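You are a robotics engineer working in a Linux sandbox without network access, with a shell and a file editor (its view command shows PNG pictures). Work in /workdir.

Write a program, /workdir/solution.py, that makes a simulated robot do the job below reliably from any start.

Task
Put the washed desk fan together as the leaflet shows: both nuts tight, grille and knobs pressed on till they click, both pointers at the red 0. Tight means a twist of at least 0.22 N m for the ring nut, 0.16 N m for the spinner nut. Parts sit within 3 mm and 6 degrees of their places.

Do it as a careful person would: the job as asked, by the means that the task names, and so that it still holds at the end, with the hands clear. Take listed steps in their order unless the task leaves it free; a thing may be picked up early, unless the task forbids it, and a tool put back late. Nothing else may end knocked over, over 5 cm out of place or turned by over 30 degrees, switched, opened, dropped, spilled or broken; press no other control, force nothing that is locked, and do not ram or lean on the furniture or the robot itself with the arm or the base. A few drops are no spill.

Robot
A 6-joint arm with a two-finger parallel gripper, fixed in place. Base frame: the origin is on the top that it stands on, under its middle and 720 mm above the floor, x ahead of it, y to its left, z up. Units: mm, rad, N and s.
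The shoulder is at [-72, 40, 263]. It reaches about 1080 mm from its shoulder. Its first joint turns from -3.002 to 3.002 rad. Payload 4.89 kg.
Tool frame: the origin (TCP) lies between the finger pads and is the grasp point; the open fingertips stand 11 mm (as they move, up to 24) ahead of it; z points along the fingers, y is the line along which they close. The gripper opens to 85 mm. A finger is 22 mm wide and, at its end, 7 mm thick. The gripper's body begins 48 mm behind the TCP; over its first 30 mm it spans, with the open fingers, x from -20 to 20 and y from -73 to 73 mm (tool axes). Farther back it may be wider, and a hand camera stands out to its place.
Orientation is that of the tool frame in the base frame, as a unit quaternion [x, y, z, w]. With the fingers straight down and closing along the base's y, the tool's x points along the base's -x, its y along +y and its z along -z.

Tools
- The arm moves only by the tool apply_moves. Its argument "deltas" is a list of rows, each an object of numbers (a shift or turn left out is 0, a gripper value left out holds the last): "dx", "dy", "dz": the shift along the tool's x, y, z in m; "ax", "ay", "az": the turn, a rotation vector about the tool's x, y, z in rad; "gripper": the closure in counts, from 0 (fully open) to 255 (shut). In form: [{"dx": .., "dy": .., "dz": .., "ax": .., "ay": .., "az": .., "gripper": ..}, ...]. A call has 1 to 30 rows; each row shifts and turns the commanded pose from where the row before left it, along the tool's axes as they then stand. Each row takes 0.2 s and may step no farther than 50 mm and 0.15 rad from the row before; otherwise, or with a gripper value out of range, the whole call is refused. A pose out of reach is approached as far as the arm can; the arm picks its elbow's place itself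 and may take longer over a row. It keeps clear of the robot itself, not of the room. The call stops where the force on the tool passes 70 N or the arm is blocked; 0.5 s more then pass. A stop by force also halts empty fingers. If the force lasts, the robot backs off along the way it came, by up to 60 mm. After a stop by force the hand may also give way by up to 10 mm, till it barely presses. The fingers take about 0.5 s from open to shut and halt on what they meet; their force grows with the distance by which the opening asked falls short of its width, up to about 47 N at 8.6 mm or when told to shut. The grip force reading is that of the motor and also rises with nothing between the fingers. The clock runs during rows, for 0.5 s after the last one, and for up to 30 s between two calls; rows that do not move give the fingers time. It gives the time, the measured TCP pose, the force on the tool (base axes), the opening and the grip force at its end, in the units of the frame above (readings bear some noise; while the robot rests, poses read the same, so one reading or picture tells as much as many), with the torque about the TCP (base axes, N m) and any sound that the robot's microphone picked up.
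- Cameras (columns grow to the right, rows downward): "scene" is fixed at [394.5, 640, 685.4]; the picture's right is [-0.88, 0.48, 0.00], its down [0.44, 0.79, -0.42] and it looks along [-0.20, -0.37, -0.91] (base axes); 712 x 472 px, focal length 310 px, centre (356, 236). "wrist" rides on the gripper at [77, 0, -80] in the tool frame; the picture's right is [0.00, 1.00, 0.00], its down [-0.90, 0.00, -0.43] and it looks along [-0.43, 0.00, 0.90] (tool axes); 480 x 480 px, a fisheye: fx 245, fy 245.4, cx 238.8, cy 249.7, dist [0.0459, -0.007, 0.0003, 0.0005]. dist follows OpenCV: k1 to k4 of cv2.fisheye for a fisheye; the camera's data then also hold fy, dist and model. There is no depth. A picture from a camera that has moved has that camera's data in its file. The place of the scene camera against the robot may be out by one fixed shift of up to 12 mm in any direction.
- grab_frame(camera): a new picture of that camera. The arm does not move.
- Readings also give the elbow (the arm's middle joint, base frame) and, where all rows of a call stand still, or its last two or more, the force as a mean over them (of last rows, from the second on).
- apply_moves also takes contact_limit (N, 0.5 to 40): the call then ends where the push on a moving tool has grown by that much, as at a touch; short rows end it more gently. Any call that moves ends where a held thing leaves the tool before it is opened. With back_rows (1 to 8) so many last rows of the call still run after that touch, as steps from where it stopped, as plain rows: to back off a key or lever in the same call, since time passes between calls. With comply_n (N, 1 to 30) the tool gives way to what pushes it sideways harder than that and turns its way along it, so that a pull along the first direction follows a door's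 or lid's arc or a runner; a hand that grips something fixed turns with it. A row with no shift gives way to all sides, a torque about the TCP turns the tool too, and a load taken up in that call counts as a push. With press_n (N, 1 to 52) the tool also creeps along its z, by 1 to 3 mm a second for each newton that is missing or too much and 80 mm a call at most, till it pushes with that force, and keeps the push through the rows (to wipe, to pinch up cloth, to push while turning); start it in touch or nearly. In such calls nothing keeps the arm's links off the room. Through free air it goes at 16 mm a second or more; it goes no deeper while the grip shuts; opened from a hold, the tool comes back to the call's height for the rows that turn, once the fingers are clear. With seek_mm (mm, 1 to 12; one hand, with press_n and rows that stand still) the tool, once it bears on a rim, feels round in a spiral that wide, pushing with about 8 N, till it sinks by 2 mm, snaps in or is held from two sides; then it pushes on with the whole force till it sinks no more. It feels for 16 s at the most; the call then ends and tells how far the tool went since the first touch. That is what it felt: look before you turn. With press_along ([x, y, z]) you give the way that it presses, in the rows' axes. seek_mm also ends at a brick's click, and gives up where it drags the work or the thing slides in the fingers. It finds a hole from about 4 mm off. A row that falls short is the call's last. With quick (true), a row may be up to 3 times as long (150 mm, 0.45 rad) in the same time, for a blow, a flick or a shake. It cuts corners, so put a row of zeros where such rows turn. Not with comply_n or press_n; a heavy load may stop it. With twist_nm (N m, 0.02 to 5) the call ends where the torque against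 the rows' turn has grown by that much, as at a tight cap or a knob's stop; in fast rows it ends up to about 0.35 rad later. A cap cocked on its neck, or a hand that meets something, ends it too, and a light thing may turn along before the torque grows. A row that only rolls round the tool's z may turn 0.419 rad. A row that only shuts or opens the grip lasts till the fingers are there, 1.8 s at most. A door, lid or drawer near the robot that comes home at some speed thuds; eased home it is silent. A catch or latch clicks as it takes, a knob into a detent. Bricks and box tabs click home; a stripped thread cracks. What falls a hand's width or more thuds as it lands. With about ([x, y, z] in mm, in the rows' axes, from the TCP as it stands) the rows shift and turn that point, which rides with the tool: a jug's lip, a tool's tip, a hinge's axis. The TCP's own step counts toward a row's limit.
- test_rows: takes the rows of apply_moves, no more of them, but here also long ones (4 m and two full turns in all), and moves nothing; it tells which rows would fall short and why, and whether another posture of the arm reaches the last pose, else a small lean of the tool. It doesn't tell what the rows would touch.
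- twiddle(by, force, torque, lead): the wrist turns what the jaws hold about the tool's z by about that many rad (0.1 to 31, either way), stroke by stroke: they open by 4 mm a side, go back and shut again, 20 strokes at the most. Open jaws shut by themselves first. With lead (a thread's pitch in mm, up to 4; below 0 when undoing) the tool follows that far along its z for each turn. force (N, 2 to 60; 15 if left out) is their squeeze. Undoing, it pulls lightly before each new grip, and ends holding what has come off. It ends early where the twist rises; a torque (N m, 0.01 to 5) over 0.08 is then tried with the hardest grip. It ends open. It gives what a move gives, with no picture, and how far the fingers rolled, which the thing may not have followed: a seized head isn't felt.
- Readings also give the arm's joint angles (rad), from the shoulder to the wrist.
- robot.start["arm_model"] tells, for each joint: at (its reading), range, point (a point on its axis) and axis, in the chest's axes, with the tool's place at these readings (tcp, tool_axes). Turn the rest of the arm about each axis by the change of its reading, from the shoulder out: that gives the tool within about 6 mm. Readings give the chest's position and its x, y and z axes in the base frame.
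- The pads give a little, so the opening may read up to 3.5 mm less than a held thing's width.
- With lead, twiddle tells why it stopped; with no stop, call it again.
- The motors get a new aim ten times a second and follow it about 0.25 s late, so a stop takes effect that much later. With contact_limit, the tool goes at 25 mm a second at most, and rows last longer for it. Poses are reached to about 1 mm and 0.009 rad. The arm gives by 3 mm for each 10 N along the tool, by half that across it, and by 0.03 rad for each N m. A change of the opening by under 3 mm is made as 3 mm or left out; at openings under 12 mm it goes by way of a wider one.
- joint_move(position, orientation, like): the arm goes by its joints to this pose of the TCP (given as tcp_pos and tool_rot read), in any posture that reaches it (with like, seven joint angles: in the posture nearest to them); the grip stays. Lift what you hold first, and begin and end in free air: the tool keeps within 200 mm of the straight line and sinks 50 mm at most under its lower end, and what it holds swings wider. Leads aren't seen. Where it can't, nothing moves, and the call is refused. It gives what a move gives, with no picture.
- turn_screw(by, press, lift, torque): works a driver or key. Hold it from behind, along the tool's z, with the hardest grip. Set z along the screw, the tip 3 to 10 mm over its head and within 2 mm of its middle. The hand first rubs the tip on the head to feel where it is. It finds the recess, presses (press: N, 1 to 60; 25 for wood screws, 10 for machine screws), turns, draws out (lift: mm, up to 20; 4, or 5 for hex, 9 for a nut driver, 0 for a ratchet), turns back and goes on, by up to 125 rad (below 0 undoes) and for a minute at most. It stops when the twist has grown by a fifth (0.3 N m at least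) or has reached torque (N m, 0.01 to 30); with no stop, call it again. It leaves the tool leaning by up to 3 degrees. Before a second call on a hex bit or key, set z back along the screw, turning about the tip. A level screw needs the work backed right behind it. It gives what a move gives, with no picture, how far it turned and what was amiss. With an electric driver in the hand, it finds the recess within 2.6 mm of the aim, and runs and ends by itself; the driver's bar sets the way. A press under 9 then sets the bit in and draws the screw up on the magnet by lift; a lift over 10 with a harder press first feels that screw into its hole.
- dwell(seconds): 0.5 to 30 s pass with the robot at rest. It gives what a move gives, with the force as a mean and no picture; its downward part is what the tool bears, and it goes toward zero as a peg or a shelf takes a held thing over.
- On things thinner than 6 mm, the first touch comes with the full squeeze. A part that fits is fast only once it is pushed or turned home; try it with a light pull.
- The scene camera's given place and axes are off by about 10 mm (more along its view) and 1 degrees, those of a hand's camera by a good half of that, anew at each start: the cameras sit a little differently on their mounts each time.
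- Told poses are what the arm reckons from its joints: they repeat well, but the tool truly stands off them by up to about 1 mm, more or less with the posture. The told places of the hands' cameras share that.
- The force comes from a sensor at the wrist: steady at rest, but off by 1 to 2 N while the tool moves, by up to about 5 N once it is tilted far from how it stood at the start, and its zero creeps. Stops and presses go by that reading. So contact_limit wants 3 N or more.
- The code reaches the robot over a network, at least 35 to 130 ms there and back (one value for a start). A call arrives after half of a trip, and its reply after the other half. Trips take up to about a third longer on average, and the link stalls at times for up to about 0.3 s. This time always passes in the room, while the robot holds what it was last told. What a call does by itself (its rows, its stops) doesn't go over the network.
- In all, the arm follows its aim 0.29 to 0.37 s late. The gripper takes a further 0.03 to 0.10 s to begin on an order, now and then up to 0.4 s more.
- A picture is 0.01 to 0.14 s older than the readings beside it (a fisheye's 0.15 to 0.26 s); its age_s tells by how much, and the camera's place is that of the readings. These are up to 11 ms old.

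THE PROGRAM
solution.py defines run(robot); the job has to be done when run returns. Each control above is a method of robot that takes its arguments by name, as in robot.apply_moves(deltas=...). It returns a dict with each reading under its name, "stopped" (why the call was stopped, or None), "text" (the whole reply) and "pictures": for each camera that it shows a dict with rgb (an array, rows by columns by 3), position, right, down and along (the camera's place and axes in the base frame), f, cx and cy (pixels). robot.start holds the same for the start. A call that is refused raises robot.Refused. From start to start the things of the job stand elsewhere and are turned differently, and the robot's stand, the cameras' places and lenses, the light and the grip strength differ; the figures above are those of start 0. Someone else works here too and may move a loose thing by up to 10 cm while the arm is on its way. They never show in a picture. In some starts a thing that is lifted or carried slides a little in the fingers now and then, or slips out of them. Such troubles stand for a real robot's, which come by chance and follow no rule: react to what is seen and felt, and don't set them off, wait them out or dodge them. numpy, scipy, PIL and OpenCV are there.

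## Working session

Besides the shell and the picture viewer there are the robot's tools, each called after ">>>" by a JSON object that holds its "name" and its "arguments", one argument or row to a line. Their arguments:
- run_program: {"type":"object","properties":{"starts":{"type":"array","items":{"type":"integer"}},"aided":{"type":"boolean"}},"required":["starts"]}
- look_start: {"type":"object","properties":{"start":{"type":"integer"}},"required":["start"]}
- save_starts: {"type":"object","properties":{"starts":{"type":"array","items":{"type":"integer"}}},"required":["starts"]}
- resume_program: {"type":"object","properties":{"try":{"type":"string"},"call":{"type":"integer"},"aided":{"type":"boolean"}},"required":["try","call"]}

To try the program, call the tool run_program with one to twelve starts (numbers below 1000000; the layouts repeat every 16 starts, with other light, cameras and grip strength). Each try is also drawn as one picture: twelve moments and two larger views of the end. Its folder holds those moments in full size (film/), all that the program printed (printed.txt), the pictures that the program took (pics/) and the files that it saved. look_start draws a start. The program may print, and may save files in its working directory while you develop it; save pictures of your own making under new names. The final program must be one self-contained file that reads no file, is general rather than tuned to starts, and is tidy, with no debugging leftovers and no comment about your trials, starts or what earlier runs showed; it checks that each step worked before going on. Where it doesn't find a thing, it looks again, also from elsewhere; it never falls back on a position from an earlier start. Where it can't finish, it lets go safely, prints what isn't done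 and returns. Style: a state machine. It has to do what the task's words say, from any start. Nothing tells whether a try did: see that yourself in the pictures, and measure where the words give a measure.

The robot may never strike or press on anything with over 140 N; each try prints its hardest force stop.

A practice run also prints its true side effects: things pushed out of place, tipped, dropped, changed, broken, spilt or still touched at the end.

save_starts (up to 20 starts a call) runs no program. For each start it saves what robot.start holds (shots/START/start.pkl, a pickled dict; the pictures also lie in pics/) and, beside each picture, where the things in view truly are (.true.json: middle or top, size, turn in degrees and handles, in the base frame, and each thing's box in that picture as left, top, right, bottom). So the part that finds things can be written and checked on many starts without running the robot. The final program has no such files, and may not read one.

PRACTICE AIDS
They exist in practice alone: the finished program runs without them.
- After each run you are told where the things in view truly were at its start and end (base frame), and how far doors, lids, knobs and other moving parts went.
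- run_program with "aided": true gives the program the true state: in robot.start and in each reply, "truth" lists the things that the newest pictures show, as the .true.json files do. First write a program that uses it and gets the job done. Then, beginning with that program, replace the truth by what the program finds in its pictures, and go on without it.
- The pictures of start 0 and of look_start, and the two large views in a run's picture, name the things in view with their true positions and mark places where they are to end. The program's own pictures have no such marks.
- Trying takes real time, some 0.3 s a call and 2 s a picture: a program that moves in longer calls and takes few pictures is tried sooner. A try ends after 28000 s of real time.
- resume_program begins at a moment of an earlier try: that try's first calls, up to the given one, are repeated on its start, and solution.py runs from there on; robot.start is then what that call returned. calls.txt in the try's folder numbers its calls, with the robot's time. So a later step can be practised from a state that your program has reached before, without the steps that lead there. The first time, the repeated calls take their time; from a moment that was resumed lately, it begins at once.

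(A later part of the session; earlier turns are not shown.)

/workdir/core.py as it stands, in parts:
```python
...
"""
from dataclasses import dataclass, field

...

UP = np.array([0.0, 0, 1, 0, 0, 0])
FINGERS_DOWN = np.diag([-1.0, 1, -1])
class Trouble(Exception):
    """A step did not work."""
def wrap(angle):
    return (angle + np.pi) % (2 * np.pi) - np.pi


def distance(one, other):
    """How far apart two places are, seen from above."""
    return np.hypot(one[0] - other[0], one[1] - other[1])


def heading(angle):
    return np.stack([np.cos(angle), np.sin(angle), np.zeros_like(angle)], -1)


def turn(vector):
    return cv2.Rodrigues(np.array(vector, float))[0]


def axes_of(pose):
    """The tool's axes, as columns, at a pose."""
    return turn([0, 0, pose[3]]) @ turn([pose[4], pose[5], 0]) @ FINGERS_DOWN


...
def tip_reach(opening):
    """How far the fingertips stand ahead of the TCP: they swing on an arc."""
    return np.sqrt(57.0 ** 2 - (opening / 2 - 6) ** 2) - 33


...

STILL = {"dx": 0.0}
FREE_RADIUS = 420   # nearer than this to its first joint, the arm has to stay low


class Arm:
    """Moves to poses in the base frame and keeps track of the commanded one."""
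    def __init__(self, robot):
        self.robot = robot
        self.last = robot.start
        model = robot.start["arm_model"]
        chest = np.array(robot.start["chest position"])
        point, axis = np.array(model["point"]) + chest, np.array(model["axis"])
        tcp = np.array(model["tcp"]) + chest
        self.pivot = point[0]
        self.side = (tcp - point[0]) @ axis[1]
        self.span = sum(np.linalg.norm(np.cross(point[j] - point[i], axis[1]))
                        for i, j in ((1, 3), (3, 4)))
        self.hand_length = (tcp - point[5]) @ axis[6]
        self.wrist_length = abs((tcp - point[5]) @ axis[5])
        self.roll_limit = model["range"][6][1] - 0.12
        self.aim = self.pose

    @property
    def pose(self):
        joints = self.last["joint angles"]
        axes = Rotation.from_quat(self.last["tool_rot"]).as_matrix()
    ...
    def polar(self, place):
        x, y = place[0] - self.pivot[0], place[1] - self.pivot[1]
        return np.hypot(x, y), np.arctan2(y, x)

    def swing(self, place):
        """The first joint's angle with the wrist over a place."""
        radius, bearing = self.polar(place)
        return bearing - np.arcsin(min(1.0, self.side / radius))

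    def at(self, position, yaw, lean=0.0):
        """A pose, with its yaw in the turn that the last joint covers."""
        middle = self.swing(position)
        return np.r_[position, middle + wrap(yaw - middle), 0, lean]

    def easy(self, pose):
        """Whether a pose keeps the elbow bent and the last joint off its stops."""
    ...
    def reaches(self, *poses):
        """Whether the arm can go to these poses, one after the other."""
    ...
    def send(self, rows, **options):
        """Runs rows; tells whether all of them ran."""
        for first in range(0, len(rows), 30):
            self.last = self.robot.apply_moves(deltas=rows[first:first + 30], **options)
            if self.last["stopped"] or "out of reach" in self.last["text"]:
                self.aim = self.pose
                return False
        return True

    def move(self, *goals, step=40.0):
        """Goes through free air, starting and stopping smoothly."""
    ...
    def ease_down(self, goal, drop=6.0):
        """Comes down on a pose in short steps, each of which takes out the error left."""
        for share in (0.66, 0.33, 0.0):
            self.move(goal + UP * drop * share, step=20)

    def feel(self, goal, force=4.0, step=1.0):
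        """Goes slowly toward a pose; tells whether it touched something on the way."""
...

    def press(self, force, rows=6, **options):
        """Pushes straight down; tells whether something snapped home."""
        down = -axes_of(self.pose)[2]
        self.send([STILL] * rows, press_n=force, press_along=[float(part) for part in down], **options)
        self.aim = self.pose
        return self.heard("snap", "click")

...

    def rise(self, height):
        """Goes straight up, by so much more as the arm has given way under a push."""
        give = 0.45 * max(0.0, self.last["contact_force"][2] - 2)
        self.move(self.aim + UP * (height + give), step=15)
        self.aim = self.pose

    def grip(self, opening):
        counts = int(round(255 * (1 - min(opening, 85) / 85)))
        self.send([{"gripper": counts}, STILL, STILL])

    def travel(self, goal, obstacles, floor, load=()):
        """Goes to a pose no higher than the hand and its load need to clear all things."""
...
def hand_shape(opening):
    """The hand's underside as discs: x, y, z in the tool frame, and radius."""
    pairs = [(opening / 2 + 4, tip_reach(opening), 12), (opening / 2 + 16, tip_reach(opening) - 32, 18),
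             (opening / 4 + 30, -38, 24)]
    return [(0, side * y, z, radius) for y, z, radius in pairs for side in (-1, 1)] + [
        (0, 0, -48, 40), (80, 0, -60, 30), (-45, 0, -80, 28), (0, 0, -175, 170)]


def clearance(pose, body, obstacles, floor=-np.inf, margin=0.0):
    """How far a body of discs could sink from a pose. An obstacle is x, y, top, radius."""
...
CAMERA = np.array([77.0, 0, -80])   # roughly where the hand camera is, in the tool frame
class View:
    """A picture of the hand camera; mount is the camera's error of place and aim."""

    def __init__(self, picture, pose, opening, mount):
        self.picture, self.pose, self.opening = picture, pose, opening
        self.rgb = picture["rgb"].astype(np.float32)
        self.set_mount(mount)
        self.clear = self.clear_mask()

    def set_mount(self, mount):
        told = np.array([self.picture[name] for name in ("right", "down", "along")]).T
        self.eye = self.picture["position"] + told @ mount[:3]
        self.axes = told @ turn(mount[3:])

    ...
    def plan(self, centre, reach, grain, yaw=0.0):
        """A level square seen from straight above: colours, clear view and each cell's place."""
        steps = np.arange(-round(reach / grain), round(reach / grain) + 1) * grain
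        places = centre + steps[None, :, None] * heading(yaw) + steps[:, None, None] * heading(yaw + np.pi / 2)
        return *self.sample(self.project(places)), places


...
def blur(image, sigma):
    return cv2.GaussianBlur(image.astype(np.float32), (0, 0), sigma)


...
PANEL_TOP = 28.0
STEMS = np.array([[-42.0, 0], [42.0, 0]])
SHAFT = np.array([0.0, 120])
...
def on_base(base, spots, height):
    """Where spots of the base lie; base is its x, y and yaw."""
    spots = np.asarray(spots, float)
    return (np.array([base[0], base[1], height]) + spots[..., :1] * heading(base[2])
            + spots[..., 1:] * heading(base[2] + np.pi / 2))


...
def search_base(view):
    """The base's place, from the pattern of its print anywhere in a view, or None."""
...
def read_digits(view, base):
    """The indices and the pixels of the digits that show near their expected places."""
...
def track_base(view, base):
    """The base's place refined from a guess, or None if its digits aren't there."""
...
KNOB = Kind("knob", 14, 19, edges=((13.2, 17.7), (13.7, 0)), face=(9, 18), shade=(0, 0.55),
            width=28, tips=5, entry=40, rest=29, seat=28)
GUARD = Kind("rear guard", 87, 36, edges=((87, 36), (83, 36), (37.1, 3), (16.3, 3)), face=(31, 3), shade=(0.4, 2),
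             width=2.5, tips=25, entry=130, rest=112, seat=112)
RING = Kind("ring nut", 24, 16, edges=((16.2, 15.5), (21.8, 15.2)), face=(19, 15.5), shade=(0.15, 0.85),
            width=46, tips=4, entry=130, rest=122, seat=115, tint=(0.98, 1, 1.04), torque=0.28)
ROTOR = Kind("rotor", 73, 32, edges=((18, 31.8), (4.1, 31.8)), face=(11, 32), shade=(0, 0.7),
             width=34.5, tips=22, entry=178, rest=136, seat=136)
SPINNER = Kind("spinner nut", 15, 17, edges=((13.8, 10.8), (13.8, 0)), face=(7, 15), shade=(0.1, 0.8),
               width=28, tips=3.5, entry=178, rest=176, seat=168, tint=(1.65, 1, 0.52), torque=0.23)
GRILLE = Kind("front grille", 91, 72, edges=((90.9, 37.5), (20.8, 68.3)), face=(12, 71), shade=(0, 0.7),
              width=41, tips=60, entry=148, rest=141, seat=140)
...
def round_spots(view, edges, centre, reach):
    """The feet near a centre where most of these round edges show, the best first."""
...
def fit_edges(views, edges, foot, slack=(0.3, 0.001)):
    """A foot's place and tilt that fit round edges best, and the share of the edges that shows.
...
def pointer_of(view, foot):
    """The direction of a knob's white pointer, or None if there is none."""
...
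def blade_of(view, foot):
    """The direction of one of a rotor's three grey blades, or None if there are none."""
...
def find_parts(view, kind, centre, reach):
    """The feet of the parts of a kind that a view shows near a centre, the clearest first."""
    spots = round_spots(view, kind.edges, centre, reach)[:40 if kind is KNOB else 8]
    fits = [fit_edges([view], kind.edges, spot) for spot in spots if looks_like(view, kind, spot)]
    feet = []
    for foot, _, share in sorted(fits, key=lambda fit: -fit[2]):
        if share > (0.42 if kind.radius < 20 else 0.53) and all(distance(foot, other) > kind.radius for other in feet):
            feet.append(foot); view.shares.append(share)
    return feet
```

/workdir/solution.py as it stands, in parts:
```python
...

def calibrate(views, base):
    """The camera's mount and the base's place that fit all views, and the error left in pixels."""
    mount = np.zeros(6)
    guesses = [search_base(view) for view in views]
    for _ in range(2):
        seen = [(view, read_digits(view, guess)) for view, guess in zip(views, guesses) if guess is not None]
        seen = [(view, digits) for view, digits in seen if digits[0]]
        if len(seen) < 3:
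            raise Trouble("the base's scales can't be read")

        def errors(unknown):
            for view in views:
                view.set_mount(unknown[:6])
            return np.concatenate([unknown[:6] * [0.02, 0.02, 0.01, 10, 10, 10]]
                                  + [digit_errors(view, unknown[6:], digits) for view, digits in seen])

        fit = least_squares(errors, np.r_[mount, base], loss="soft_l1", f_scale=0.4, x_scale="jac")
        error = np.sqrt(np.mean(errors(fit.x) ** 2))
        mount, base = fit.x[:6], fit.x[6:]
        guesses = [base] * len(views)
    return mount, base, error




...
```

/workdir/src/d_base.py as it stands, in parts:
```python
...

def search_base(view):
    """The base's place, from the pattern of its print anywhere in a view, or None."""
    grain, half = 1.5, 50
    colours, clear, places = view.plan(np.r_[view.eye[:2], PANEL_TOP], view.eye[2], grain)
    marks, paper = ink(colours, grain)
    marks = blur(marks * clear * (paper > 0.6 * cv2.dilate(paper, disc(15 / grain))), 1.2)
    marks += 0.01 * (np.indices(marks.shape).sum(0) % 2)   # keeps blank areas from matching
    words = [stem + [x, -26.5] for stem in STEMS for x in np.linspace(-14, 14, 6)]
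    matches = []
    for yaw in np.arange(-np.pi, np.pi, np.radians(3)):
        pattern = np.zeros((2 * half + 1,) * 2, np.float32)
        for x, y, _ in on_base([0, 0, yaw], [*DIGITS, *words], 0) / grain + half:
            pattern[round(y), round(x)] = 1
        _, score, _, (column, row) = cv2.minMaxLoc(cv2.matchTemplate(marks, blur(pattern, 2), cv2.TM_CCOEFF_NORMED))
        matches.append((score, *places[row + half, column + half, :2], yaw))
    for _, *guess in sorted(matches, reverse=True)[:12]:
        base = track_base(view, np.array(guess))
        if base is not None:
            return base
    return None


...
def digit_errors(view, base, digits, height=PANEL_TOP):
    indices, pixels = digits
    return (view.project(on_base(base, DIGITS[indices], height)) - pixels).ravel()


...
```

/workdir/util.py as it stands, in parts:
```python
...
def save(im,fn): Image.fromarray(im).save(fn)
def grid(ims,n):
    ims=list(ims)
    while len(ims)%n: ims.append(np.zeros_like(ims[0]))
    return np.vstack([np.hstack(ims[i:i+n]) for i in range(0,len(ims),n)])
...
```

```bash
cd /workdir && python - <<'E'
import re
s=open('src/e_parts.py').read()
s=s.replace("feet.append(foot); view.shares.append(share)","feet.append(foot)").replace("rest=112, seat=112","rest=111.5, seat=111.5")
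s+='''def clutter(view, kind, foot, yaws):
    """How much of tray rims and other things lies where the fingers come down, for each yaw."""
    colours, _, places = view.plan(foot + UP[:3] * 8, kind.radius + 25, 0.6)
    slope = np.linalg.norm(np.gradient(np.log(blur(colours, 1.2) + 10), axis=(0, 1)), axis=(0, 3))
    costs = []
    for yaw in yaws:
        along, across = (np.abs((places - foot) @ heading(angle)) for angle in (yaw, yaw + np.pi / 2))
        costs.append(np.percentile(slope[(along < 14) & (np.abs(across - kind.radius - 9) < 6)], 97))
    return np.array(costs) - min(costs)


'''
open('src/e_parts.py','w').write(s)
s=open('src/c_view.py').read()
s=s.replace('''    def __init__(self, picture, pose, opening, mount):
        self.picture, self.pose, self.opening = picture, pose, opening
''','''    def __init__(self, picture, pose, opening, mount, white=None):
        self.picture, self.pose, self.opening, self.white = picture, pose, opening, white
''')
open('src/c_view.py','w').write(s)
s=open('src/b_arm.py').read()
s=s.replace('''        self.aim = self.pose

    @property
    def pose''','''        self.aim = self.pose
        self.clicked = False

    @property
    def pose''')
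s=s.replace('''            if self.last["stopped"] or "out''','''            self.clicked |= any(sound in str(self.last.get("heard")) for sound in ("snap", "click"))
            if self.last["stopped"] or "out''')
a=s.index('    def press'); b=s.index('    def rise')
s=s[:a]+'''    def press(self, force, **options):
        """Pushes straight down."""
        down = -axes_of(self.pose)[2]
        self.send([STILL] * 8, press_n=force, press_along=[float(part) for part in down], **options)
        self.aim = self.pose

    def screw(self, angle, torque):
        """Turns a nut along its thread; tells whether the twist rose to the torque."""
        self.last = self.robot.twiddle(by=angle, force=20, torque=torque, lead=float(np.sign(angle)) * PITCH)
        self.aim = self.pose
        return "torque asked" in (self.last["stopped"] or "")

'''+s[b:]
s=s.replace('''STILL = {"dx": 0.0}
''','''STILL = {"dx": 0.0}
PITCH = 1.0         # of both threads
''')
open('src/b_arm.py','w').write(s)
s=open('src/a_head.py').read()
s=s.replace("dataclass, field","dataclass")
open('src/a_head.py','w').write(s)
E
cat > src/f_job.py <<'E'
# ---------------------------------------------------------------- the job

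ORDER = (KNOB, KNOB, GUARD, RING, ROTOR, SPINNER, GRILLE)
TRAY_FLOOR = 4.0
CARRY_HEIGHT = 52.0   # clears all loose parts but the grille
SHAFT_TOP = 178.0
TRIES = 7             # for each part
YAWS = np.radians(np.arange(0, 360, 10))
LOOKOUTS = np.array([[200.0, 353, 370], [460, 323, 390], [740, 323, 370]])
CLOSER_LOOKOUTS = np.array([[x, y, 320.0] for y, xs in ((440, range(860, 0, -160)), (220, range(220, 900, 160)))
                            for x in xs])


@dataclass
class Hold:
    """How a part sits in the fingers: its foot and its axis in the tool frame."""
    foot: np.ndarray
    axis: np.ndarray
    pointer: float      # a knob's pointer, from the tool's yaw
    home: np.ndarray    # where its foot stood
    home_yaw: float


class Job:
    """The state machine: each state is a method that returns the next one."""

    def __init__(self, robot):
        self.robot, self.arm = robot, Arm(robot)
        self.mount, self.white = np.zeros(6), None
        self.base = None
        self.surveys = []
        self.loose = {kind: [] for kind in (GRILLE, GUARD, ROTOR, RING, SPINNER, KNOB)}
        self.step = self.troubles = 0
        self.foot = self.overhead = self.hold = None

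    def run(self):
        state = self.survey
        while state:
            try:
                note('STATE', state.__name__, self.step)
                state = state()
            except (Trouble, self.robot.Refused) as trouble:
                print(f"{state.__name__}: {trouble}")
                self.troubles += 1
                state = self.recover if self.troubles < TRIES + 3 else None
        left = [kind.name for kind in ORDER[self.step:]]
        print("Not done: " + ", ".join(left) if left else "The fan is put together.")

    # ------------------------------------------------------------ states

    def survey(self):
        """Looks over the table till the fan and the part that is due have been seen."""
        self.surveys, fan_seen = [], False
        if self.white is not None:
            self.loose[self.kind] = []
        for count, eye in enumerate([*LOOKOUTS, *CLOSER_LOOKOUTS], 1):
            view = self.look_from(eye, np.pi / 2, floor=225)
            self.surveys.append(view)
            fan_seen = fan_seen or self.spot_fan(view, 300)
            if self.white is not None:
                self.spot_parts(view)
            if count >= len(LOOKOUTS) and fan_seen:
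                return self.calibrate if self.white is None else self.find
        raise Trouble("the fan's base is nowhere to be seen")

    def calibrate(self):
        """Finds how the hand camera truly sits, from views of the base's scales."""
        self.arm.grip(70)
        stations = [(0, 45, 0, 190), (0, 45, 0, 85), (90, -90, 20, 160), (90, 10, 35, 85), (90, 110, 20, 160),
                    (165, -25, 0, 85), (165, -25, 0, 190)]
        views = []
        for bearing, x, y, height in stations:
            self.go(self.arm.at(on_base(self.base, [x, y], height), self.base[2] + np.radians(bearing)))
            views.append(self.look())
        self.mount, self.base = calibrate(views + self.surveys[:3])
        panels = [view.plan(on_base(self.base, [0, 0], PANEL_TOP), 20, 1)[0] for view in views]
        self.white = np.median(panels, axis=(0, 1, 2))
        note('cal', self.mount * [1, 1, 1, 1e3, 1e3, 1e3], self.base, self.white, self.target(0))
        for view in self.surveys[:3]:
            view.white = self.white
            self.spot_parts(view)
        note({k.name: v for k, v in self.loose.items()})
        return self.find

    def find(self):
        """Looks straight down on the part that is due."""
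        kind = self.kind
        guesses = [foot + UP[:3] * (kind.height + 170) for foot in self.loose[kind]]
        for eye in [*guesses, *CLOSER_LOOKOUTS]:
            for _ in range(3):
                self.overhead = self.look_from(eye)
                feet = self.spot_parts(self.overhead)
                if not feet:
                    break
                self.foot = min(feet, key=lambda foot: distance(foot, eye))
                above = self.foot + UP[:3] * (kind.height + 170)
                if np.linalg.norm(above - eye) < 20:
                    return self.pick
                eye = above
        raise Trouble(f"the {kind.name} is nowhere to be seen")

    def pick(self):
        """Makes sure that the part is still there, grips it and lifts it."""
        kind, arm = self.kind, self.arm
        opening = max(kind.width + 11, 24)
        arm.grip(opening)
        yaw, lean = self.choose_grasp()[[3, 5]]
        above = UP * (kind.height - kind.tips + 14)
        self.go(self.grasp(yaw, lean) + above)
        view = self.look()
        if fit_edges([view], kind.edges, self.nearest_spot(view, self.foot))[2] < 0.4:
            raise Trouble(f"the {kind.name} is no longer where it was")
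        self.foot, _, share = fit_edges([self.overhead, view], kind.edges, self.foot, (20, 0.001))
        note('foot', self.foot, share, yaw, lean, truth(kind, self.foot))
        if share < 0.45:
            raise Trouble(f"two views of the {kind.name} disagree")
        grasp = self.grasp(yaw, lean)
        arm.ease_down(grasp + above - UP * 10)
        if arm.feel(grasp, step=2):
            arm.rise(1.5)
            if arm.pose[2] - grasp[2] > kind.height - kind.tips - 3:
                raise Trouble(f"the fingers don't get down beside the {kind.name}")
        arm.grip(0)
        if not self.holding():
            raise Trouble(f"the fingers missed the {kind.name}")
        axes = axes_of(arm.pose)
        pointer = pointer_of(self.overhead, self.foot) if kind is KNOB else None
        self.hold = Hold((self.foot - arm.pose[:3]) @ axes, axes[2], (pointer or 0) - yaw, self.foot, yaw)
        self.loose[kind] = [foot for foot in self.loose[kind] if distance(foot, self.foot) > kind.radius]
        note('gripped', arm.pose - grasp, arm.width, self.hold.foot)
        if arm.feel(arm.aim + UP * 14, force=12, step=3):
            raise Trouble(f"the {kind.name} is caught on something")
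        return self.place

    def place(self):
        """Carries the part to its place on the fan, lowers it and lets go."""
        kind, arm = self.kind, self.arm
        if kind is KNOB:
            self.look_at_place()
        clear = 14 + (kind.entry if kind is KNOB else SHAFT_TOP + 7 * (kind is GRILLE))
        for nudge in [np.zeros(3), np.zeros(3), *1.5 * heading(np.arange(4) * np.pi / 2)]:
            self.line_up(clear)
            pose = self.line_up(kind.entry + 7) + np.r_[nudge, 0, 0, 0]
            arm.clicked = False
            if self.lower(pose):
                self.let_go()
                return self.fasten
            arm.rise(kind.entry + 9 - self.held_foot()[2])
            clear = kind.entry + 9
        raise Trouble(f"the {kind.name} doesn't go on")

    def fasten(self):
        """Checks that the part is on its place, and presses or screws it home."""
        kind = self.kind
        if self.seen_in_place(self.look_at_place()) is None:
            raise Trouble(f"the {kind.name} isn't on its place")
        if kind is KNOB:
            self.set_pointer()
            self.press_home()
            self.set_pointer()
        elif kind is GRILLE:
            self.press_home()
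        elif kind.torque:
            self.screw_home()
        self.step, self.troubles = self.step + 1, 0
        return self.find if self.step < len(ORDER) else self.withdraw

    def recover(self):
        """Puts back what is held, and goes on from what a new look shows."""
        arm = self.arm
        if self.hold and self.holding():
            self.put_back()
        self.let_go()
        if self.troubles >= TRIES or self.step == len(ORDER):
            return self.withdraw
        if self.white is not None:
            view = self.look_from(self.place_lookout())
            if self.spot_fan(view, 150) and self.seen_in_place(view) is not None:
                return self.fasten
        return self.survey

    def withdraw(self):
        self.arm.rise(40)
        self.arm.grip(85)
        return None

    # ------------------------------------------------------------ what is where

    @property
    def kind(self):
        return ORDER[self.step]

    def fitted(self, kind):
        return kind in ORDER[:self.step]

    def target(self, height):
        """The point at a height over the place of the part that is due."""
        return on_base(self.base, STEMS[self.step] if self.kind is KNOB else SHAFT, height)

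    def obstacles(self, but=None):
        """The fan and the loose parts as x, y, top and radius, without the part at a place."""
        if self.base is None:
            return []
        fan = [((0, 30), PANEL_TOP, 100), (SHAFT, PANEL_TOP, 115), *((stem, 47, 14) for stem in STEMS),
               (SHAFT, 112, 40), (SHAFT + [38, 0], 112, 22), (SHAFT - [38, 0], 112, 22), (SHAFT, SHAFT_TOP, 16)]
        fan += [(SHAFT, kind.seat + kind.height, kind.radius) for kind in ORDER[2:self.step + (self.hold is None)]]
        things = [(*on_base(self.base, spot, top), radius) for spot, top, radius in fan]
        for kind, feet in self.loose.items():
            tiers = [(45, 91), (62, 70), (72, 22)] if kind is GRILLE else [(kind.height, kind.radius)]
            things += [(*foot + UP[:3] * top, radius) for foot in feet for top, radius in tiers
                       if but is None or distance(foot, but) > 12]
        return things

    def look(self):
        picture = self.robot.grab_frame(camera="wrist")["pictures"]["wrist"]
        return View(picture, self.arm.pose, self.arm.width, self.mount, self.white)

    def look_from(self, eye, yaw=None, floor=CARRY_HEIGHT):
        """Takes a picture with the camera as near to a point as it gets."""
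        arm = self.arm
        radius, bearing = arm.polar(eye)
        easier = np.sign(600 - radius) * heading(bearing)
        yaw = arm.aim[3] if yaw is None else yaw
        options = []
        for shift in (0, 30, 60, 100, 140, 200):
            for other in YAWS[::3]:
                pose = arm.at(eye + shift * easier + CAMERA[0] * heading(other) + CAMERA[2] * UP[:3], other)
                options.append((shift + 3 * abs(pose[3] - yaw), pose))
        self.go(self.best(options, self.obstacles(), 12), floor)
        return self.look()

    def place_lookout(self):
        if self.kind is KNOB:
            return on_base(self.base, [45, 5], 215)
        return on_base(self.base, [45, 10], 330) if self.kind is GUARD else self.target(self.kind.seat + 215)

    def look_at_place(self):
        view = self.look_from(self.place_lookout())
        if not self.spot_fan(view, 150):
            raise Trouble("the fan is no longer where it was")
        return view

    def spot_fan(self, view, reach):
        """Updates the fan's place from its scales or, once that is on, from its guard."""
        if not self.fitted(GUARD):
            base = None if self.base is None else track_base(view, self.base)
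            base = search_base(view) if base is None else base
            self.base = self.base if base is None else base
            return base is not None
        rim, shaft = GUARD.edges[:2], on_base(self.base, SHAFT, GUARD.seat)
        for spot in [*round_spots(view, rim, shaft, reach)[:1], shaft]:
            foot, _, share = fit_edges([view], rim, spot)
            if share > 0.36:
                self.base = self.base + np.r_[(foot - shaft)[:2], 0]
                return True
        return False

    def spot_parts(self, view):
        """Updates the loose parts' places from a view; gives those of the kind that is due."""
        found = {}
        for kind, known in self.loose.items():
            if kind not in ORDER[self.step:]:
                self.loose[kind] = []
                continue
            taken = [(foot, other.radius) for other, feet in self.loose.items() for foot in feet
                     if other.radius > 2 * kind.radius and other is not ROTOR]
            taken += [(stem, 10) for stem in on_base(self.base, STEMS[:self.step], 0)]
            for level in (TRAY_FLOOR, PANEL_TOP) if kind is self.kind else (TRAY_FLOOR,):
                feet = find_parts(view, kind, np.r_[view.eye[:2], level], 0.72 * view.eye[2])
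                found[kind] = [foot for foot in feet if all(distance(foot, spot) > radius for spot, radius in taken)]
                if found[kind]:
                    break
            unseen = [old for old in known if all(distance(old, foot) > 25 for foot in found[kind])]
            self.loose[kind] = (found[kind] + unseen)[:ORDER[self.step:].count(kind)]
        return found[self.kind]

    def nearest_spot(self, view, foot):
        """Where the part that is due shows best, close to where it is expected."""
        return (round_spots(view, self.kind.edges, foot, 9) or [foot])[0]

    def seen_in_place(self, view):
        """The foot of the part that is due, if a view shows it on its place."""
        place = self.target(self.kind.rest)
        feet = find_parts(view, self.kind, place, 10)
        note('in place', feet, place, truth(self.kind, place))
        return next((foot for foot in feet if distance(foot, place) < 3.5), None)

    # ------------------------------------------------------------ moving and gripping

    def best(self, options, obstacles, margin, lifts=(0,)):
        """The cheapest of some poses that is clear of all things, and in reach at each lift."""
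        hand = np.array(hand_shape(self.arm.width))
        for _, pose in sorted(options, key=lambda option: option[0]):
            if (clearance(pose, hand, obstacles, margin=margin) > 0
                    and self.arm.reaches(*(pose + UP * lift for lift in lifts))):
                return pose
        raise Trouble("the hand can't get there")

    def go(self, pose, floor=CARRY_HEIGHT):
        load = [(*self.hold.foot, self.kind.radius)] if self.hold else []
        self.arm.travel(pose, self.obstacles(), floor, load)

    def grasp(self, yaw, lean, foot=None):
        """The pose that grips the part that is due: the guard by its rim, the others round their middle."""
        kind = self.kind
        spot = (self.foot if foot is None else foot) + UP[:3] * (kind.tips + 5 + 9 * abs(np.sin(lean)))
        pose = self.arm.at(spot + 85 * (kind is GUARD) * heading(yaw + np.pi / 2), yaw, lean)
        pose[:3] -= (tip_reach(kind.width) - 5) * axes_of(pose)[:, 2]
        return pose

    def choose_grasp(self):
        kind, yaws, costs = self.kind, YAWS, np.zeros(len(YAWS))
        if kind is ROTOR:
            yaws = blade_of(self.overhead, self.foot)
            if yaws is None:
                raise Trouble("the rotor's blades don't show")
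            yaws = yaws + np.radians(np.arange(5, 360, 60))
        elif kind is GUARD:
            costs = -3 * heading(yaws + np.radians(130))[:, 1]
        elif kind is not GRILLE:
            costs = 100 * clutter(self.overhead, kind, self.foot, yaws)
            note('clutter', costs[:18].round())
        if kind is KNOB:
            costs += 2 * np.maximum(np.abs(wrap((pointer_of(self.overhead, self.foot) or 0) - yaws)) - 1.6, 0)
        poses = [(cost + 40 * abs(lean), self.grasp(yaw, lean)) for yaw, cost in zip(yaws, costs)
                 for lean in np.linspace(-0.6, 0.6, 13)]
        options = [(cost + 0.3 * abs(pose[3] - self.arm.swing(pose)), pose) for cost, pose in poses]
        return self.best(options, self.obstacles(but=self.foot), 1, lifts=(CARRY_HEIGHT, 0))

    def holding(self):
        return abs(self.arm.width - self.kind.width) < min(4, 0.6 * self.kind.width)

    def held_foot(self):
        return self.arm.pose[:3] + axes_of(self.arm.pose) @ self.hold.foot

    def carrying(self, foot, yaw):
        """The pose at which the held part stands upright on a point."""
        axis = FINGERS_DOWN @ self.hold.axis
        tilt = np.cross(axis, UP[:3]) / np.sinc(np.arccos(min(axis[2], 1)) / np.pi)
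        pose = np.r_[self.arm.at(foot, yaw)[:4], tilt[:2]]
        pose[:3] -= axes_of(pose) @ self.hold.foot
        return pose

    def check_hold(self, view):
        """Measures how the part now sits in the fingers."""
        kind, axes = self.kind, axes_of(view.pose)
        slack = (5, 0.1) if kind in (GUARD, GRILLE) else (0.5, 0.001)
        spots = [self.held_foot(), self.nearest_spot(view, self.held_foot())]
        foot, tilt, share = max((fit_edges([view], kind.edges, spot, slack) for spot in spots), key=lambda fit: fit[2])
        note('hold', foot, (foot - spots[0]) @ axes, tilt, share, 'free', fit_edges([view], kind.edges, foot, (3, .2)), 'target', self.target(0), truth(kind, foot))
        if share < 0.3:
            raise Trouble(f"the {kind.name} has shifted in the fingers")
        self.hold.foot = (foot - view.pose[:3]) @ axes
        self.hold.axis = turn([*tilt, 0])[:, 2] @ axes
        pointer = pointer_of(view, foot) if kind is KNOB else None
        if pointer is not None:
            self.hold.pointer = pointer - view.pose[3]

    def placing(self, height):
        """The pose that holds the part at a height over its place, turned as it suits best."""
        kind = self.kind
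        wish = {KNOB: self.base[2] + np.pi / 2 - self.hold.pointer,
                GUARD: self.base[2] + np.radians(160)}.get(kind, self.arm.swing(self.target(0)))
        options = [(abs(wrap(change)), self.carrying(self.target(kind.rest), wish + change)) for change in YAWS]
        obstacles = [thing for thing in self.obstacles() if distance(thing, self.target(0)) > 1]
        lift = height - kind.rest
        return self.best(options, obstacles, 1, lifts=(lift, 0)) + UP * lift

    def line_up(self, height):
        """Brings the held part over its place by sight; gives the pose that does so."""
        pose = self.placing(height)
        for _ in range(3):
            if distance(pose, self.arm.aim) > 8:
                self.go(pose)
            else:
                self.arm.move(pose, step=10)
            view = self.look()
            if self.kind is not KNOB and not self.spot_fan(view, 130):
                raise Trouble("the fan is no longer where it was")
            self.check_hold(view)
            pose = self.placing(height)
            if np.linalg.norm((pose - view.pose) * [1, 1, 0, 20, 50, 50]) < 2.5:
                break
        return pose

    def lower(self, pose):
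        """Lowers the held part from a pose over its place; tells whether it went on."""
        kind, arm = self.kind, self.arm
        arm.ease_down(pose - UP * 4, drop=4)
        arm.feel(pose - UP * (kind.entry + 10 - kind.rest), force=3)
        note('touch', self.held_foot(), arm.last['contact_force'])
        if self.held_foot()[2] > kind.rest + 3.5 and kind is not GUARD:
            arm.press(7, seek_mm=4)
            note('seek', self.held_foot(), arm.last['contact_force'], arm.last['stopped'])
        return self.held_foot()[2] < kind.rest + 3.5

    def let_go(self):
        arm = self.arm
        arm.grip(max(arm.width + 12, 24))
        self.hold = None
        arm.rise(25)

    def put_back(self):
        """Sets the held part down where it came from."""
        arm, hold = self.arm, self.hold
        down = self.carrying(hold.home, hold.home_yaw)
        if distance(arm.pose, down) > 5:
            self.go(down + UP * 25)
        arm.feel(down - UP * 10, step=2)

    # ------------------------------------------------------------ fastening

    def over_place(self, height, turned=0.0):
        """An upright grasp of the part on its place, from which the hand can turn by an angle."""
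        foot = self.target(height)
        wish = self.base[2] + np.pi / 2 - turned / 2 if self.kind is KNOB else self.arm.swing(foot)
        obstacles = [thing for thing in self.obstacles() if distance(thing, foot) > 1]
        options = [(abs(wrap(change)), self.grasp(wish + change, 0, foot)) for change in YAWS]
        return self.best([option for option in options if self.arm.easy(option[1] + SPIN * turned)], obstacles, 1)

    def set_pointer(self):
        """Turns the knob till its pointer is seen at the red 0."""
        arm = self.arm
        for _ in range(6):
            view = self.look_from(self.target(175))
            foot = self.seen_in_place(view)
            pointer = None if foot is None else pointer_of(view, foot)
            if pointer is None:
                raise Trouble("the knob isn't on its stem")
            error = wrap(self.base[2] + np.pi / 2 - pointer)
            note('pointer error', np.degrees(error), 'base yaw', np.degrees(self.base[2]))
            if abs(error) < np.radians(3 if arm.clicked else 2):
                return
            error = np.clip(error, -1.5, 1.5)
            grasp = self.over_place(KNOB.rest + 1, error)
            arm.grip(KNOB.width + 11)
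            self.reach_down(grasp, 20)
            arm.grip(KNOB.width - 5)
            arm.move(arm.aim + SPIN * error)
            self.let_go()
        raise Trouble("the knob's pointer doesn't stay at 0")

    def reach_down(self, pose, last):
        """Goes to a pose from above, feeling its way at the last; tells whether it touched."""
        self.go(pose + UP * (last + 6))
        self.arm.ease_down(pose + UP * last)
        return self.arm.feel(pose, step=2)

    def touch_top(self):
        """Sets the fingertips on the part; gives how far it stands above its seat."""
        kind, arm = self.kind, self.arm
        arm.grip(33 if kind is RING else 0)
        pose = self.over_place(kind.rest)
        pose[2] = kind.seat + kind.height + tip_reach(arm.width)
        if not self.reach_down(pose - UP * 6, kind.rest - kind.seat + 11):
            raise Trouble(f"the {kind.name} isn't on its place")
        note('top', arm.pose - pose)
        return arm.pose[2] - pose[2]

    def press_home(self):
        """Presses on the part with shut fingers, harder and harder till it clicks."""
        arm = self.arm
        if self.touch_top() > 5:
            raise Trouble(f"the {self.kind.name} stands too high to be pressed")
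        for force in (15, 25, 34, 42, 48, 52):
            arm.press(force, comply_n=4)
            note('press', force, arm.pose, arm.last['contact_force'], arm.clicked)
            if arm.clicked:
                break
        arm.rise(15)
        if not arm.clicked:
            raise Trouble(f"the {self.kind.name} didn't click")

    def screw_home(self):
        """Runs the nut down its thread and tightens it."""
        kind, arm = self.kind, self.arm
        for _ in range(3):
            height = kind.seat + np.clip(self.touch_top(), 0, kind.rest - kind.seat)
            arm.rise(5)
            arm.grip(kind.width + 11)
            self.reach_down(self.over_place(height + 1), 16)
            for _ in range(6):
                tight = arm.screw(4 * np.pi, kind.torque)
                note('screw', arm.pose, arm.last['stopped'], arm.last.get('fingers rolled'))
                if arm.last["stopped"]:
                    break
                if self.spot_fan(self.look(), 15):
                    note('   shaft', self.target(0), truth(kind, self.target(0)))
                    arm.move(np.r_[self.target(arm.aim[2]), arm.aim[3], 0, 0])
            arm.rise(20)
            self.look_at_place()
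            note('   shaft', self.target(0), truth(kind, self.target(0)), truth(None, self.target(0)))
            seated = self.touch_top() < 2.5
            arm.rise(10)
            if tight and seated:
                return
        raise Trouble(f"the {kind.name} doesn't screw home")


def run(robot):
    Job(robot).run()
E
sed -i 's/^UP = np.array(\[0.0, 0, 1, 0, 0, 0\])/UP, SPIN = np.eye(6)[2:4]/' src/a_head.py
cat > src/dev.py <<'E'


import pickle, builtins, traceback
np.set_printoptions(suppress=True, linewidth=250, precision=2, legacy='1.25')
_S = dict(truth=[], data=[], calls=0, job=None)
def print(*a):
    a = [round(float(x), 2) if isinstance(x, (float, np.floating)) else x for x in a]
    with open('log.txt', 'a') as f: builtins.print(f"[{_S['calls']}|{len(_S['data'])-1}]", *a, file=f)
note = print
def truth(kind, near):
    T = [t for t in _S['truth'] if (kind.name if kind else 'fan base') in t['name']]
    if not T: return ''
    t = min(T, key=lambda t: distance(t['centre'], near)); c = np.r_[t['centre'][:2], t['foot_top_z'][0]]
    if kind is ROTOR: c += turn([0, 0, np.radians(t['yaw'])]) @ [-2.1, 4.5, 0]
    return f"T{c.round(1)} yaw {t['yaw']} tilt {t['tilt']}"
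class Spy:
    def __init__(self, robot): self.r = robot; self.start = robot.start; self.Refused = robot.Refused
    def __getattr__(self, name):
        def call(**k):
            r = getattr(self.r, name)(**k); _S['calls'] += 1; job = _S['job']
            if name == 'grab_frame':
                _S['truth'] = [t for t in r.get('truth', []) if 'foot_top_z' in t]
                _S['data'].append(dict(picture=r['pictures']['wrist'], pose=job.arm.pose, opening=job.arm.width, truth=_S['truth'], step=job.step, base=job.base, held=job.held_foot() if job.hold else None, tag=' '.join(f.name for f in traceback.extract_stack()[-6:-2])))
            elif r.get('heard'): print('HEARD', r['heard'])
            if r.get('stopped') and 'as much as was asked' not in r['stopped'] and name == 'apply_moves': print('STOP', r['stopped'][:110], r['tcp_pos'])
            return r
        return call
def run(robot):
    job = _S['job'] = Job(Spy(robot))
    try: job.run()
    except Exception: print(traceback.format_exc()); raise
    finally: pickle.dump((job.mount, job.white, _S['data']), open('data.pkl', 'wb'))
E
cat > mk.sh <<'E'
cat src/[a-z]_*.py | grep -v '^ *note(' > core.py
cat src/[a-z]_*.py src/dev.py > solution.py
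python -c "import core"
E
sh mk.sh; df -h . | tail -1
```

```text
/dev/vda        252G  1.9G   80G   3% /
```

>>> {"name": "run_program", "arguments": {
  "starts": [8],
  "aided": true
}}

```text
start 8: the program ran to its end; ended at 329 s after 170 calls; force stops 0; side effects: none; picture: runs/017_start8/film.png
truly, at the start (base frame, mm): desk fan base middle [452.0, 349.0, 89.0], turned 179.0 degrees; rear guard middle [692.0, 269.0, 22.0], turned 54.0 degrees; three-winged rotor middle [249.0, 423.0, 20.0], turned -163.0 degrees; pointer knob middle [871.0, 436.0, 14.0], turned -80.0 degrees; pointer knob middle [739.0, 454.0, 14.0], turned 168.0 degrees; ring nut middle [656.0, 468.0, 12.0], turned 140.0 degrees; spinner nut middle [55.0, 463.0, 13.0], turned -65.0 degrees; front grille middle [124.0, 276.0, 40.0], turned 177.0 degrees; desk fan leaflet middle [556.0, -58.0, 133.0], turned 178.0 degrees; blue parts tray middle [751.0, 326.0, 7.0], turned 177.0 degrees
truly, at the end (base frame, mm): desk fan base middle [452.0, 349.0, 89.0], turned 179.0 degrees; rear guard middle [692.0, 269.0, 22.0], turned 54.0 degrees; three-winged rotor middle [249.0, 423.0, 20.0], turned -163.0 degrees; pointer knob middle [871.0, 436.0, 14.0], turned -80.0 degrees; pointer knob middle [739.0, 454.0, 14.0], turned 168.0 degrees; ring nut middle [656.0, 468.0, 12.0], turned 140.0 degrees; spinner nut middle [55.0, 463.0, 13.0], turned -65.0 degrees; front grille middle [124.0, 276.0, 40.0], turned 177.0 degrees; blue parts tray middle [751.0, 326.0, 7.0], turned 177.0 degrees; teal parts tray middle [177.0, 338.0, 7.0], turned 177.0 degrees
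```

```bash
cd /workdir && cut -c1-330 runs/017_start8/log.txt | head -20
```

```text
[0|-1] STATE survey 0
[6|2] STATE calibrate 0
[22|9] calibrate: the base's scales can't be read
[22|9] STATE recover 0
[24|9] STATE survey 0
[30|12] STATE calibrate 0
[46|19] calibrate: the base's scales can't be read
[46|19] STATE recover 0
[48|19] STATE survey 0
[54|22] STATE calibrate 0
[70|29] calibrate: the base's scales can't be read
[70|29] STATE recover 0
[72|29] STATE survey 0
[78|32] STATE calibrate 0
[94|39] calibrate: the base's scales can't be read
[94|39] STATE recover 0
[96|39] STATE survey 0
[102|42] STATE calibrate 0
[118|49] calibrate: the base's scales can't be read
[118|49] STATE recover 0
```

```bash
cd /workdir && cat >> ds.py <<'E'
def run(name):
    import glob
    m,w,d=pickle.load(open(sorted(glob.glob(f'runs/{name}/data.pkl'))[-1],'rb'))
    for x in d: x['view']=core.View(x['picture'],x['pose'],x['opening'],m,w)
    return d
def sheet(d,idx,n=4,k=1,fn='pics/v.png'):
    im=util.grid([d[i]['picture']['rgb'] for i in idx],n)
    util.save(cv2.resize(im,None,fx=k,fy=k,interpolation=cv2.INTER_AREA),fn)
E
python - <<'E'
import ds
from core import *
d=ds.run('017_start8')
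for x in d[:10]: print(x['pose'],search_base(x['view']),track_base(x['view'],d[5]['base']),read_digits(x['view'],d[5]['base'])[0])
ds.sheet(d,range(10),5,.6)
E
```

```text
[199.7  429.8  290.1    1.57  -0.     0.  ] None None []
[460.5  400.1  308.8    1.57   0.01  -0.  ] [457.39 431.07  -3.16] [457.39 431.08  -3.16] [0, 1, 2, 3, 4, 5, 6, 7]
[740.3  399.6  290.3    1.57   0.01  -0.  ] None None [6]
[412.4  432.1  189.4    3.12  -0.     0.01] [460.51 437.65  -3.17] None [4]
[412.1  432.    84.1    3.12   0.    -0.01] None None []
[547.4  410.1  159.9   -1.58   0.     0.  ] None None [1, 5]
[446.4  395.7   85.1   -1.58   0.     0.  ] None None [0, 1, 5]
[347.8  413.   159.8   -1.59   0.     0.  ] None None []
[482.5  430.8   84.8   -0.28  -0.     0.  ] None None [0, 1, 2, 3]
[482.4  431.   190.4   -0.28  -0.     0.  ] [445.41 432.51  -3.15] None []
```

View /workdir/pics/v.png

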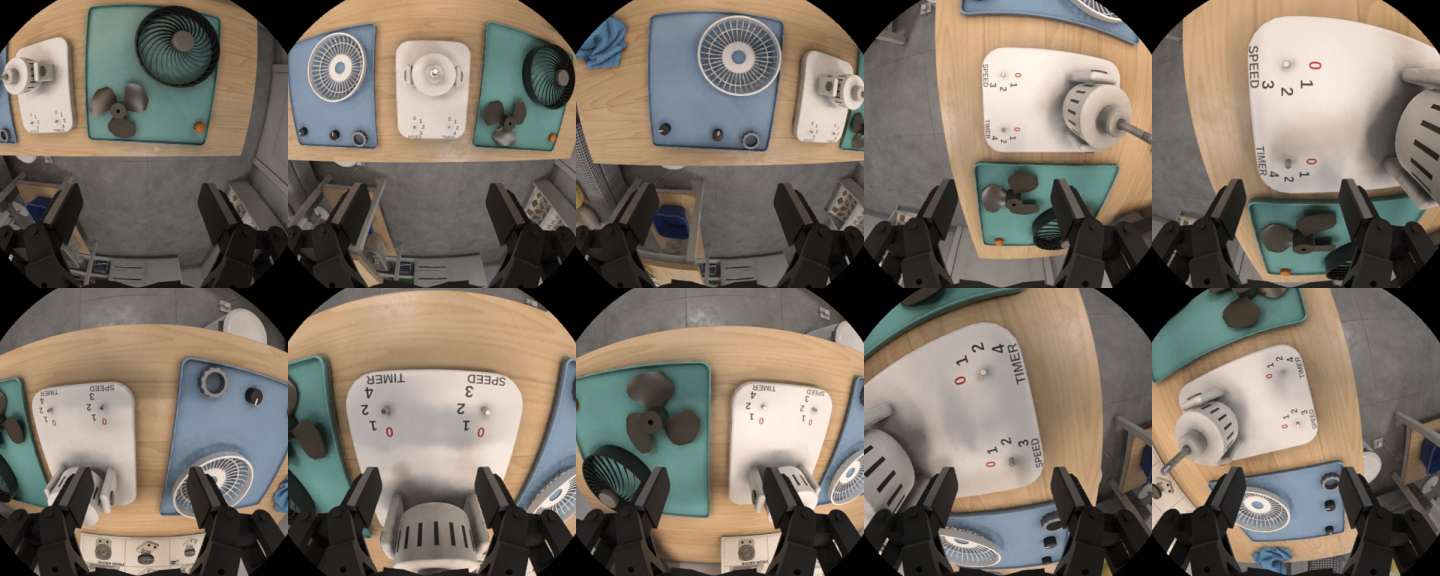

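```bash
cd /workdir && python - <<'E'
s=open('src/d_base.py').read()
a=s.index('def calibrate')
s=s[:a]+'''def calibrate(views, base):
    """The camera's mount and the base's place that fit all views; each round reads more of them."""
    state = np.r_[np.zeros(6), base]
    for _ in range(3):
        guesses = [search_base(view, state[6:]) for view in views]
        seen = [(view, read_digits(view, guess)) for view, guess in zip(views, guesses) if guess is not None]

        def errors(state):
            for view in views:
                view.set_mount(state[:6])
            return np.concatenate([state[:6] * [0.02, 0.02, 0.01, 10, 10, 10]]
                                  + [digit_errors(view, state[6:], digits) for view, digits in seen])

        state = least_squares(errors, state, loss="soft_l1", f_scale=0.4, x_scale="jac").x
        error = np.sqrt(np.mean(errors(state) ** 2))
        note('   views', len(seen), error)
    if len(seen) < len(views) - 3 or error > 0.6:
        raise Trouble("the views of the base's scales don't agree")
    return state[:6], state[6:]


'''
s=s.replace('''def search_base(view):
    """The base's place, from the pattern of its print anywhere in a view, or None."""
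''','''def search_base(view, expected):
    """The base's place, from the pattern of its print anywhere in a view, or None."""
    base = None if expected is None else track_base(view, expected)
    if base is not None:
        return base
''')
open('src/d_base.py','w').write(s)
s=open('src/f_job.py').read()
s=s.replace("calibrate(views + self.surveys[:3])","calibrate(views + self.surveys[:3], self.base)")
s=s.replace('''            base = None if self.base is None else track_base(view, self.base)
            base = search_base(view) if base is None else base
''','''            base = search_base(view, self.base)
''')
open('src/f_job.py','w').write(s)
E
sh mk.sh; python - <<'E'
import ds
from core import *
d=ds.run('017_start8')
m,b=calibrate([x['view'] for x in d[:10]],d[5]['base']); print(m*[1,1,1,1e3,1e3,1e3],b,on_base(b,SHAFT,0),np.load('m8.npy')*[1,1,1,1e3,1e3,1e3])
E
```

```text
[ 2.2  -1.16 17.57 -4.97  3.96  4.34] [453.59 434.67  -3.16] [451.22 314.69   0.  ] [ 1.83 -1.79 17.67 -7.59  6.73  6.7 ]
```

>>> {"name": "run_program", "arguments": {
  "starts": [8],
  "aided": true
}}

```text
start 8: the program ran to its end; ended at 921 s after 328 calls; force stops 0; side effects: none; picture: runs/018_start8/film.png
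truly, at the start (base frame, mm): desk fan base middle [452.0, 349.0, 89.0], turned 179.0 degrees; rear guard middle [692.0, 269.0, 22.0], turned 54.0 degrees; three-winged rotor middle [249.0, 423.0, 20.0], turned -163.0 degrees; pointer knob middle [871.0, 436.0, 14.0], turned -80.0 degrees; pointer knob middle [739.0, 454.0, 14.0], turned 168.0 degrees; ring nut middle [656.0, 468.0, 12.0], turned 140.0 degrees; spinner nut middle [55.0, 463.0, 13.0], turned -65.0 degrees; front grille middle [124.0, 276.0, 40.0], turned 177.0 degrees; desk fan leaflet middle [556.0, -58.0, 133.0], turned 178.0 degrees; blue parts tray middle [751.0, 326.0, 7.0], turned 177.0 degrees
truly, at the end (base frame, mm): desk fan base middle [448.0, 343.0, 89.0], turned 177.0 degrees; rear guard middle [446.0, 309.0, 130.0], turned 56.0 degrees; three-winged rotor middle [445.0, 314.0, 152.0], turned -179.0 degrees; pointer knob middle [411.0, 432.0, 38.0], turned 177.0 degrees; pointer knob middle [495.0, 427.0, 38.0], turned 177.0 degrees; ring nut middle [447.0, 309.0, 123.0], turned 52.0 degrees; front grille middle [446.0, 309.0, 176.0], turned 149.0 degrees; teal parts tray middle [177.0, 338.0, 7.0], turned 177.0 degrees; blue parts tray middle [751.0, 326.0, 7.0], turned 177.0 degrees; desk fan leaflet middle [556.0, -58.0, 133.0], turned 178.0 degrees
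```

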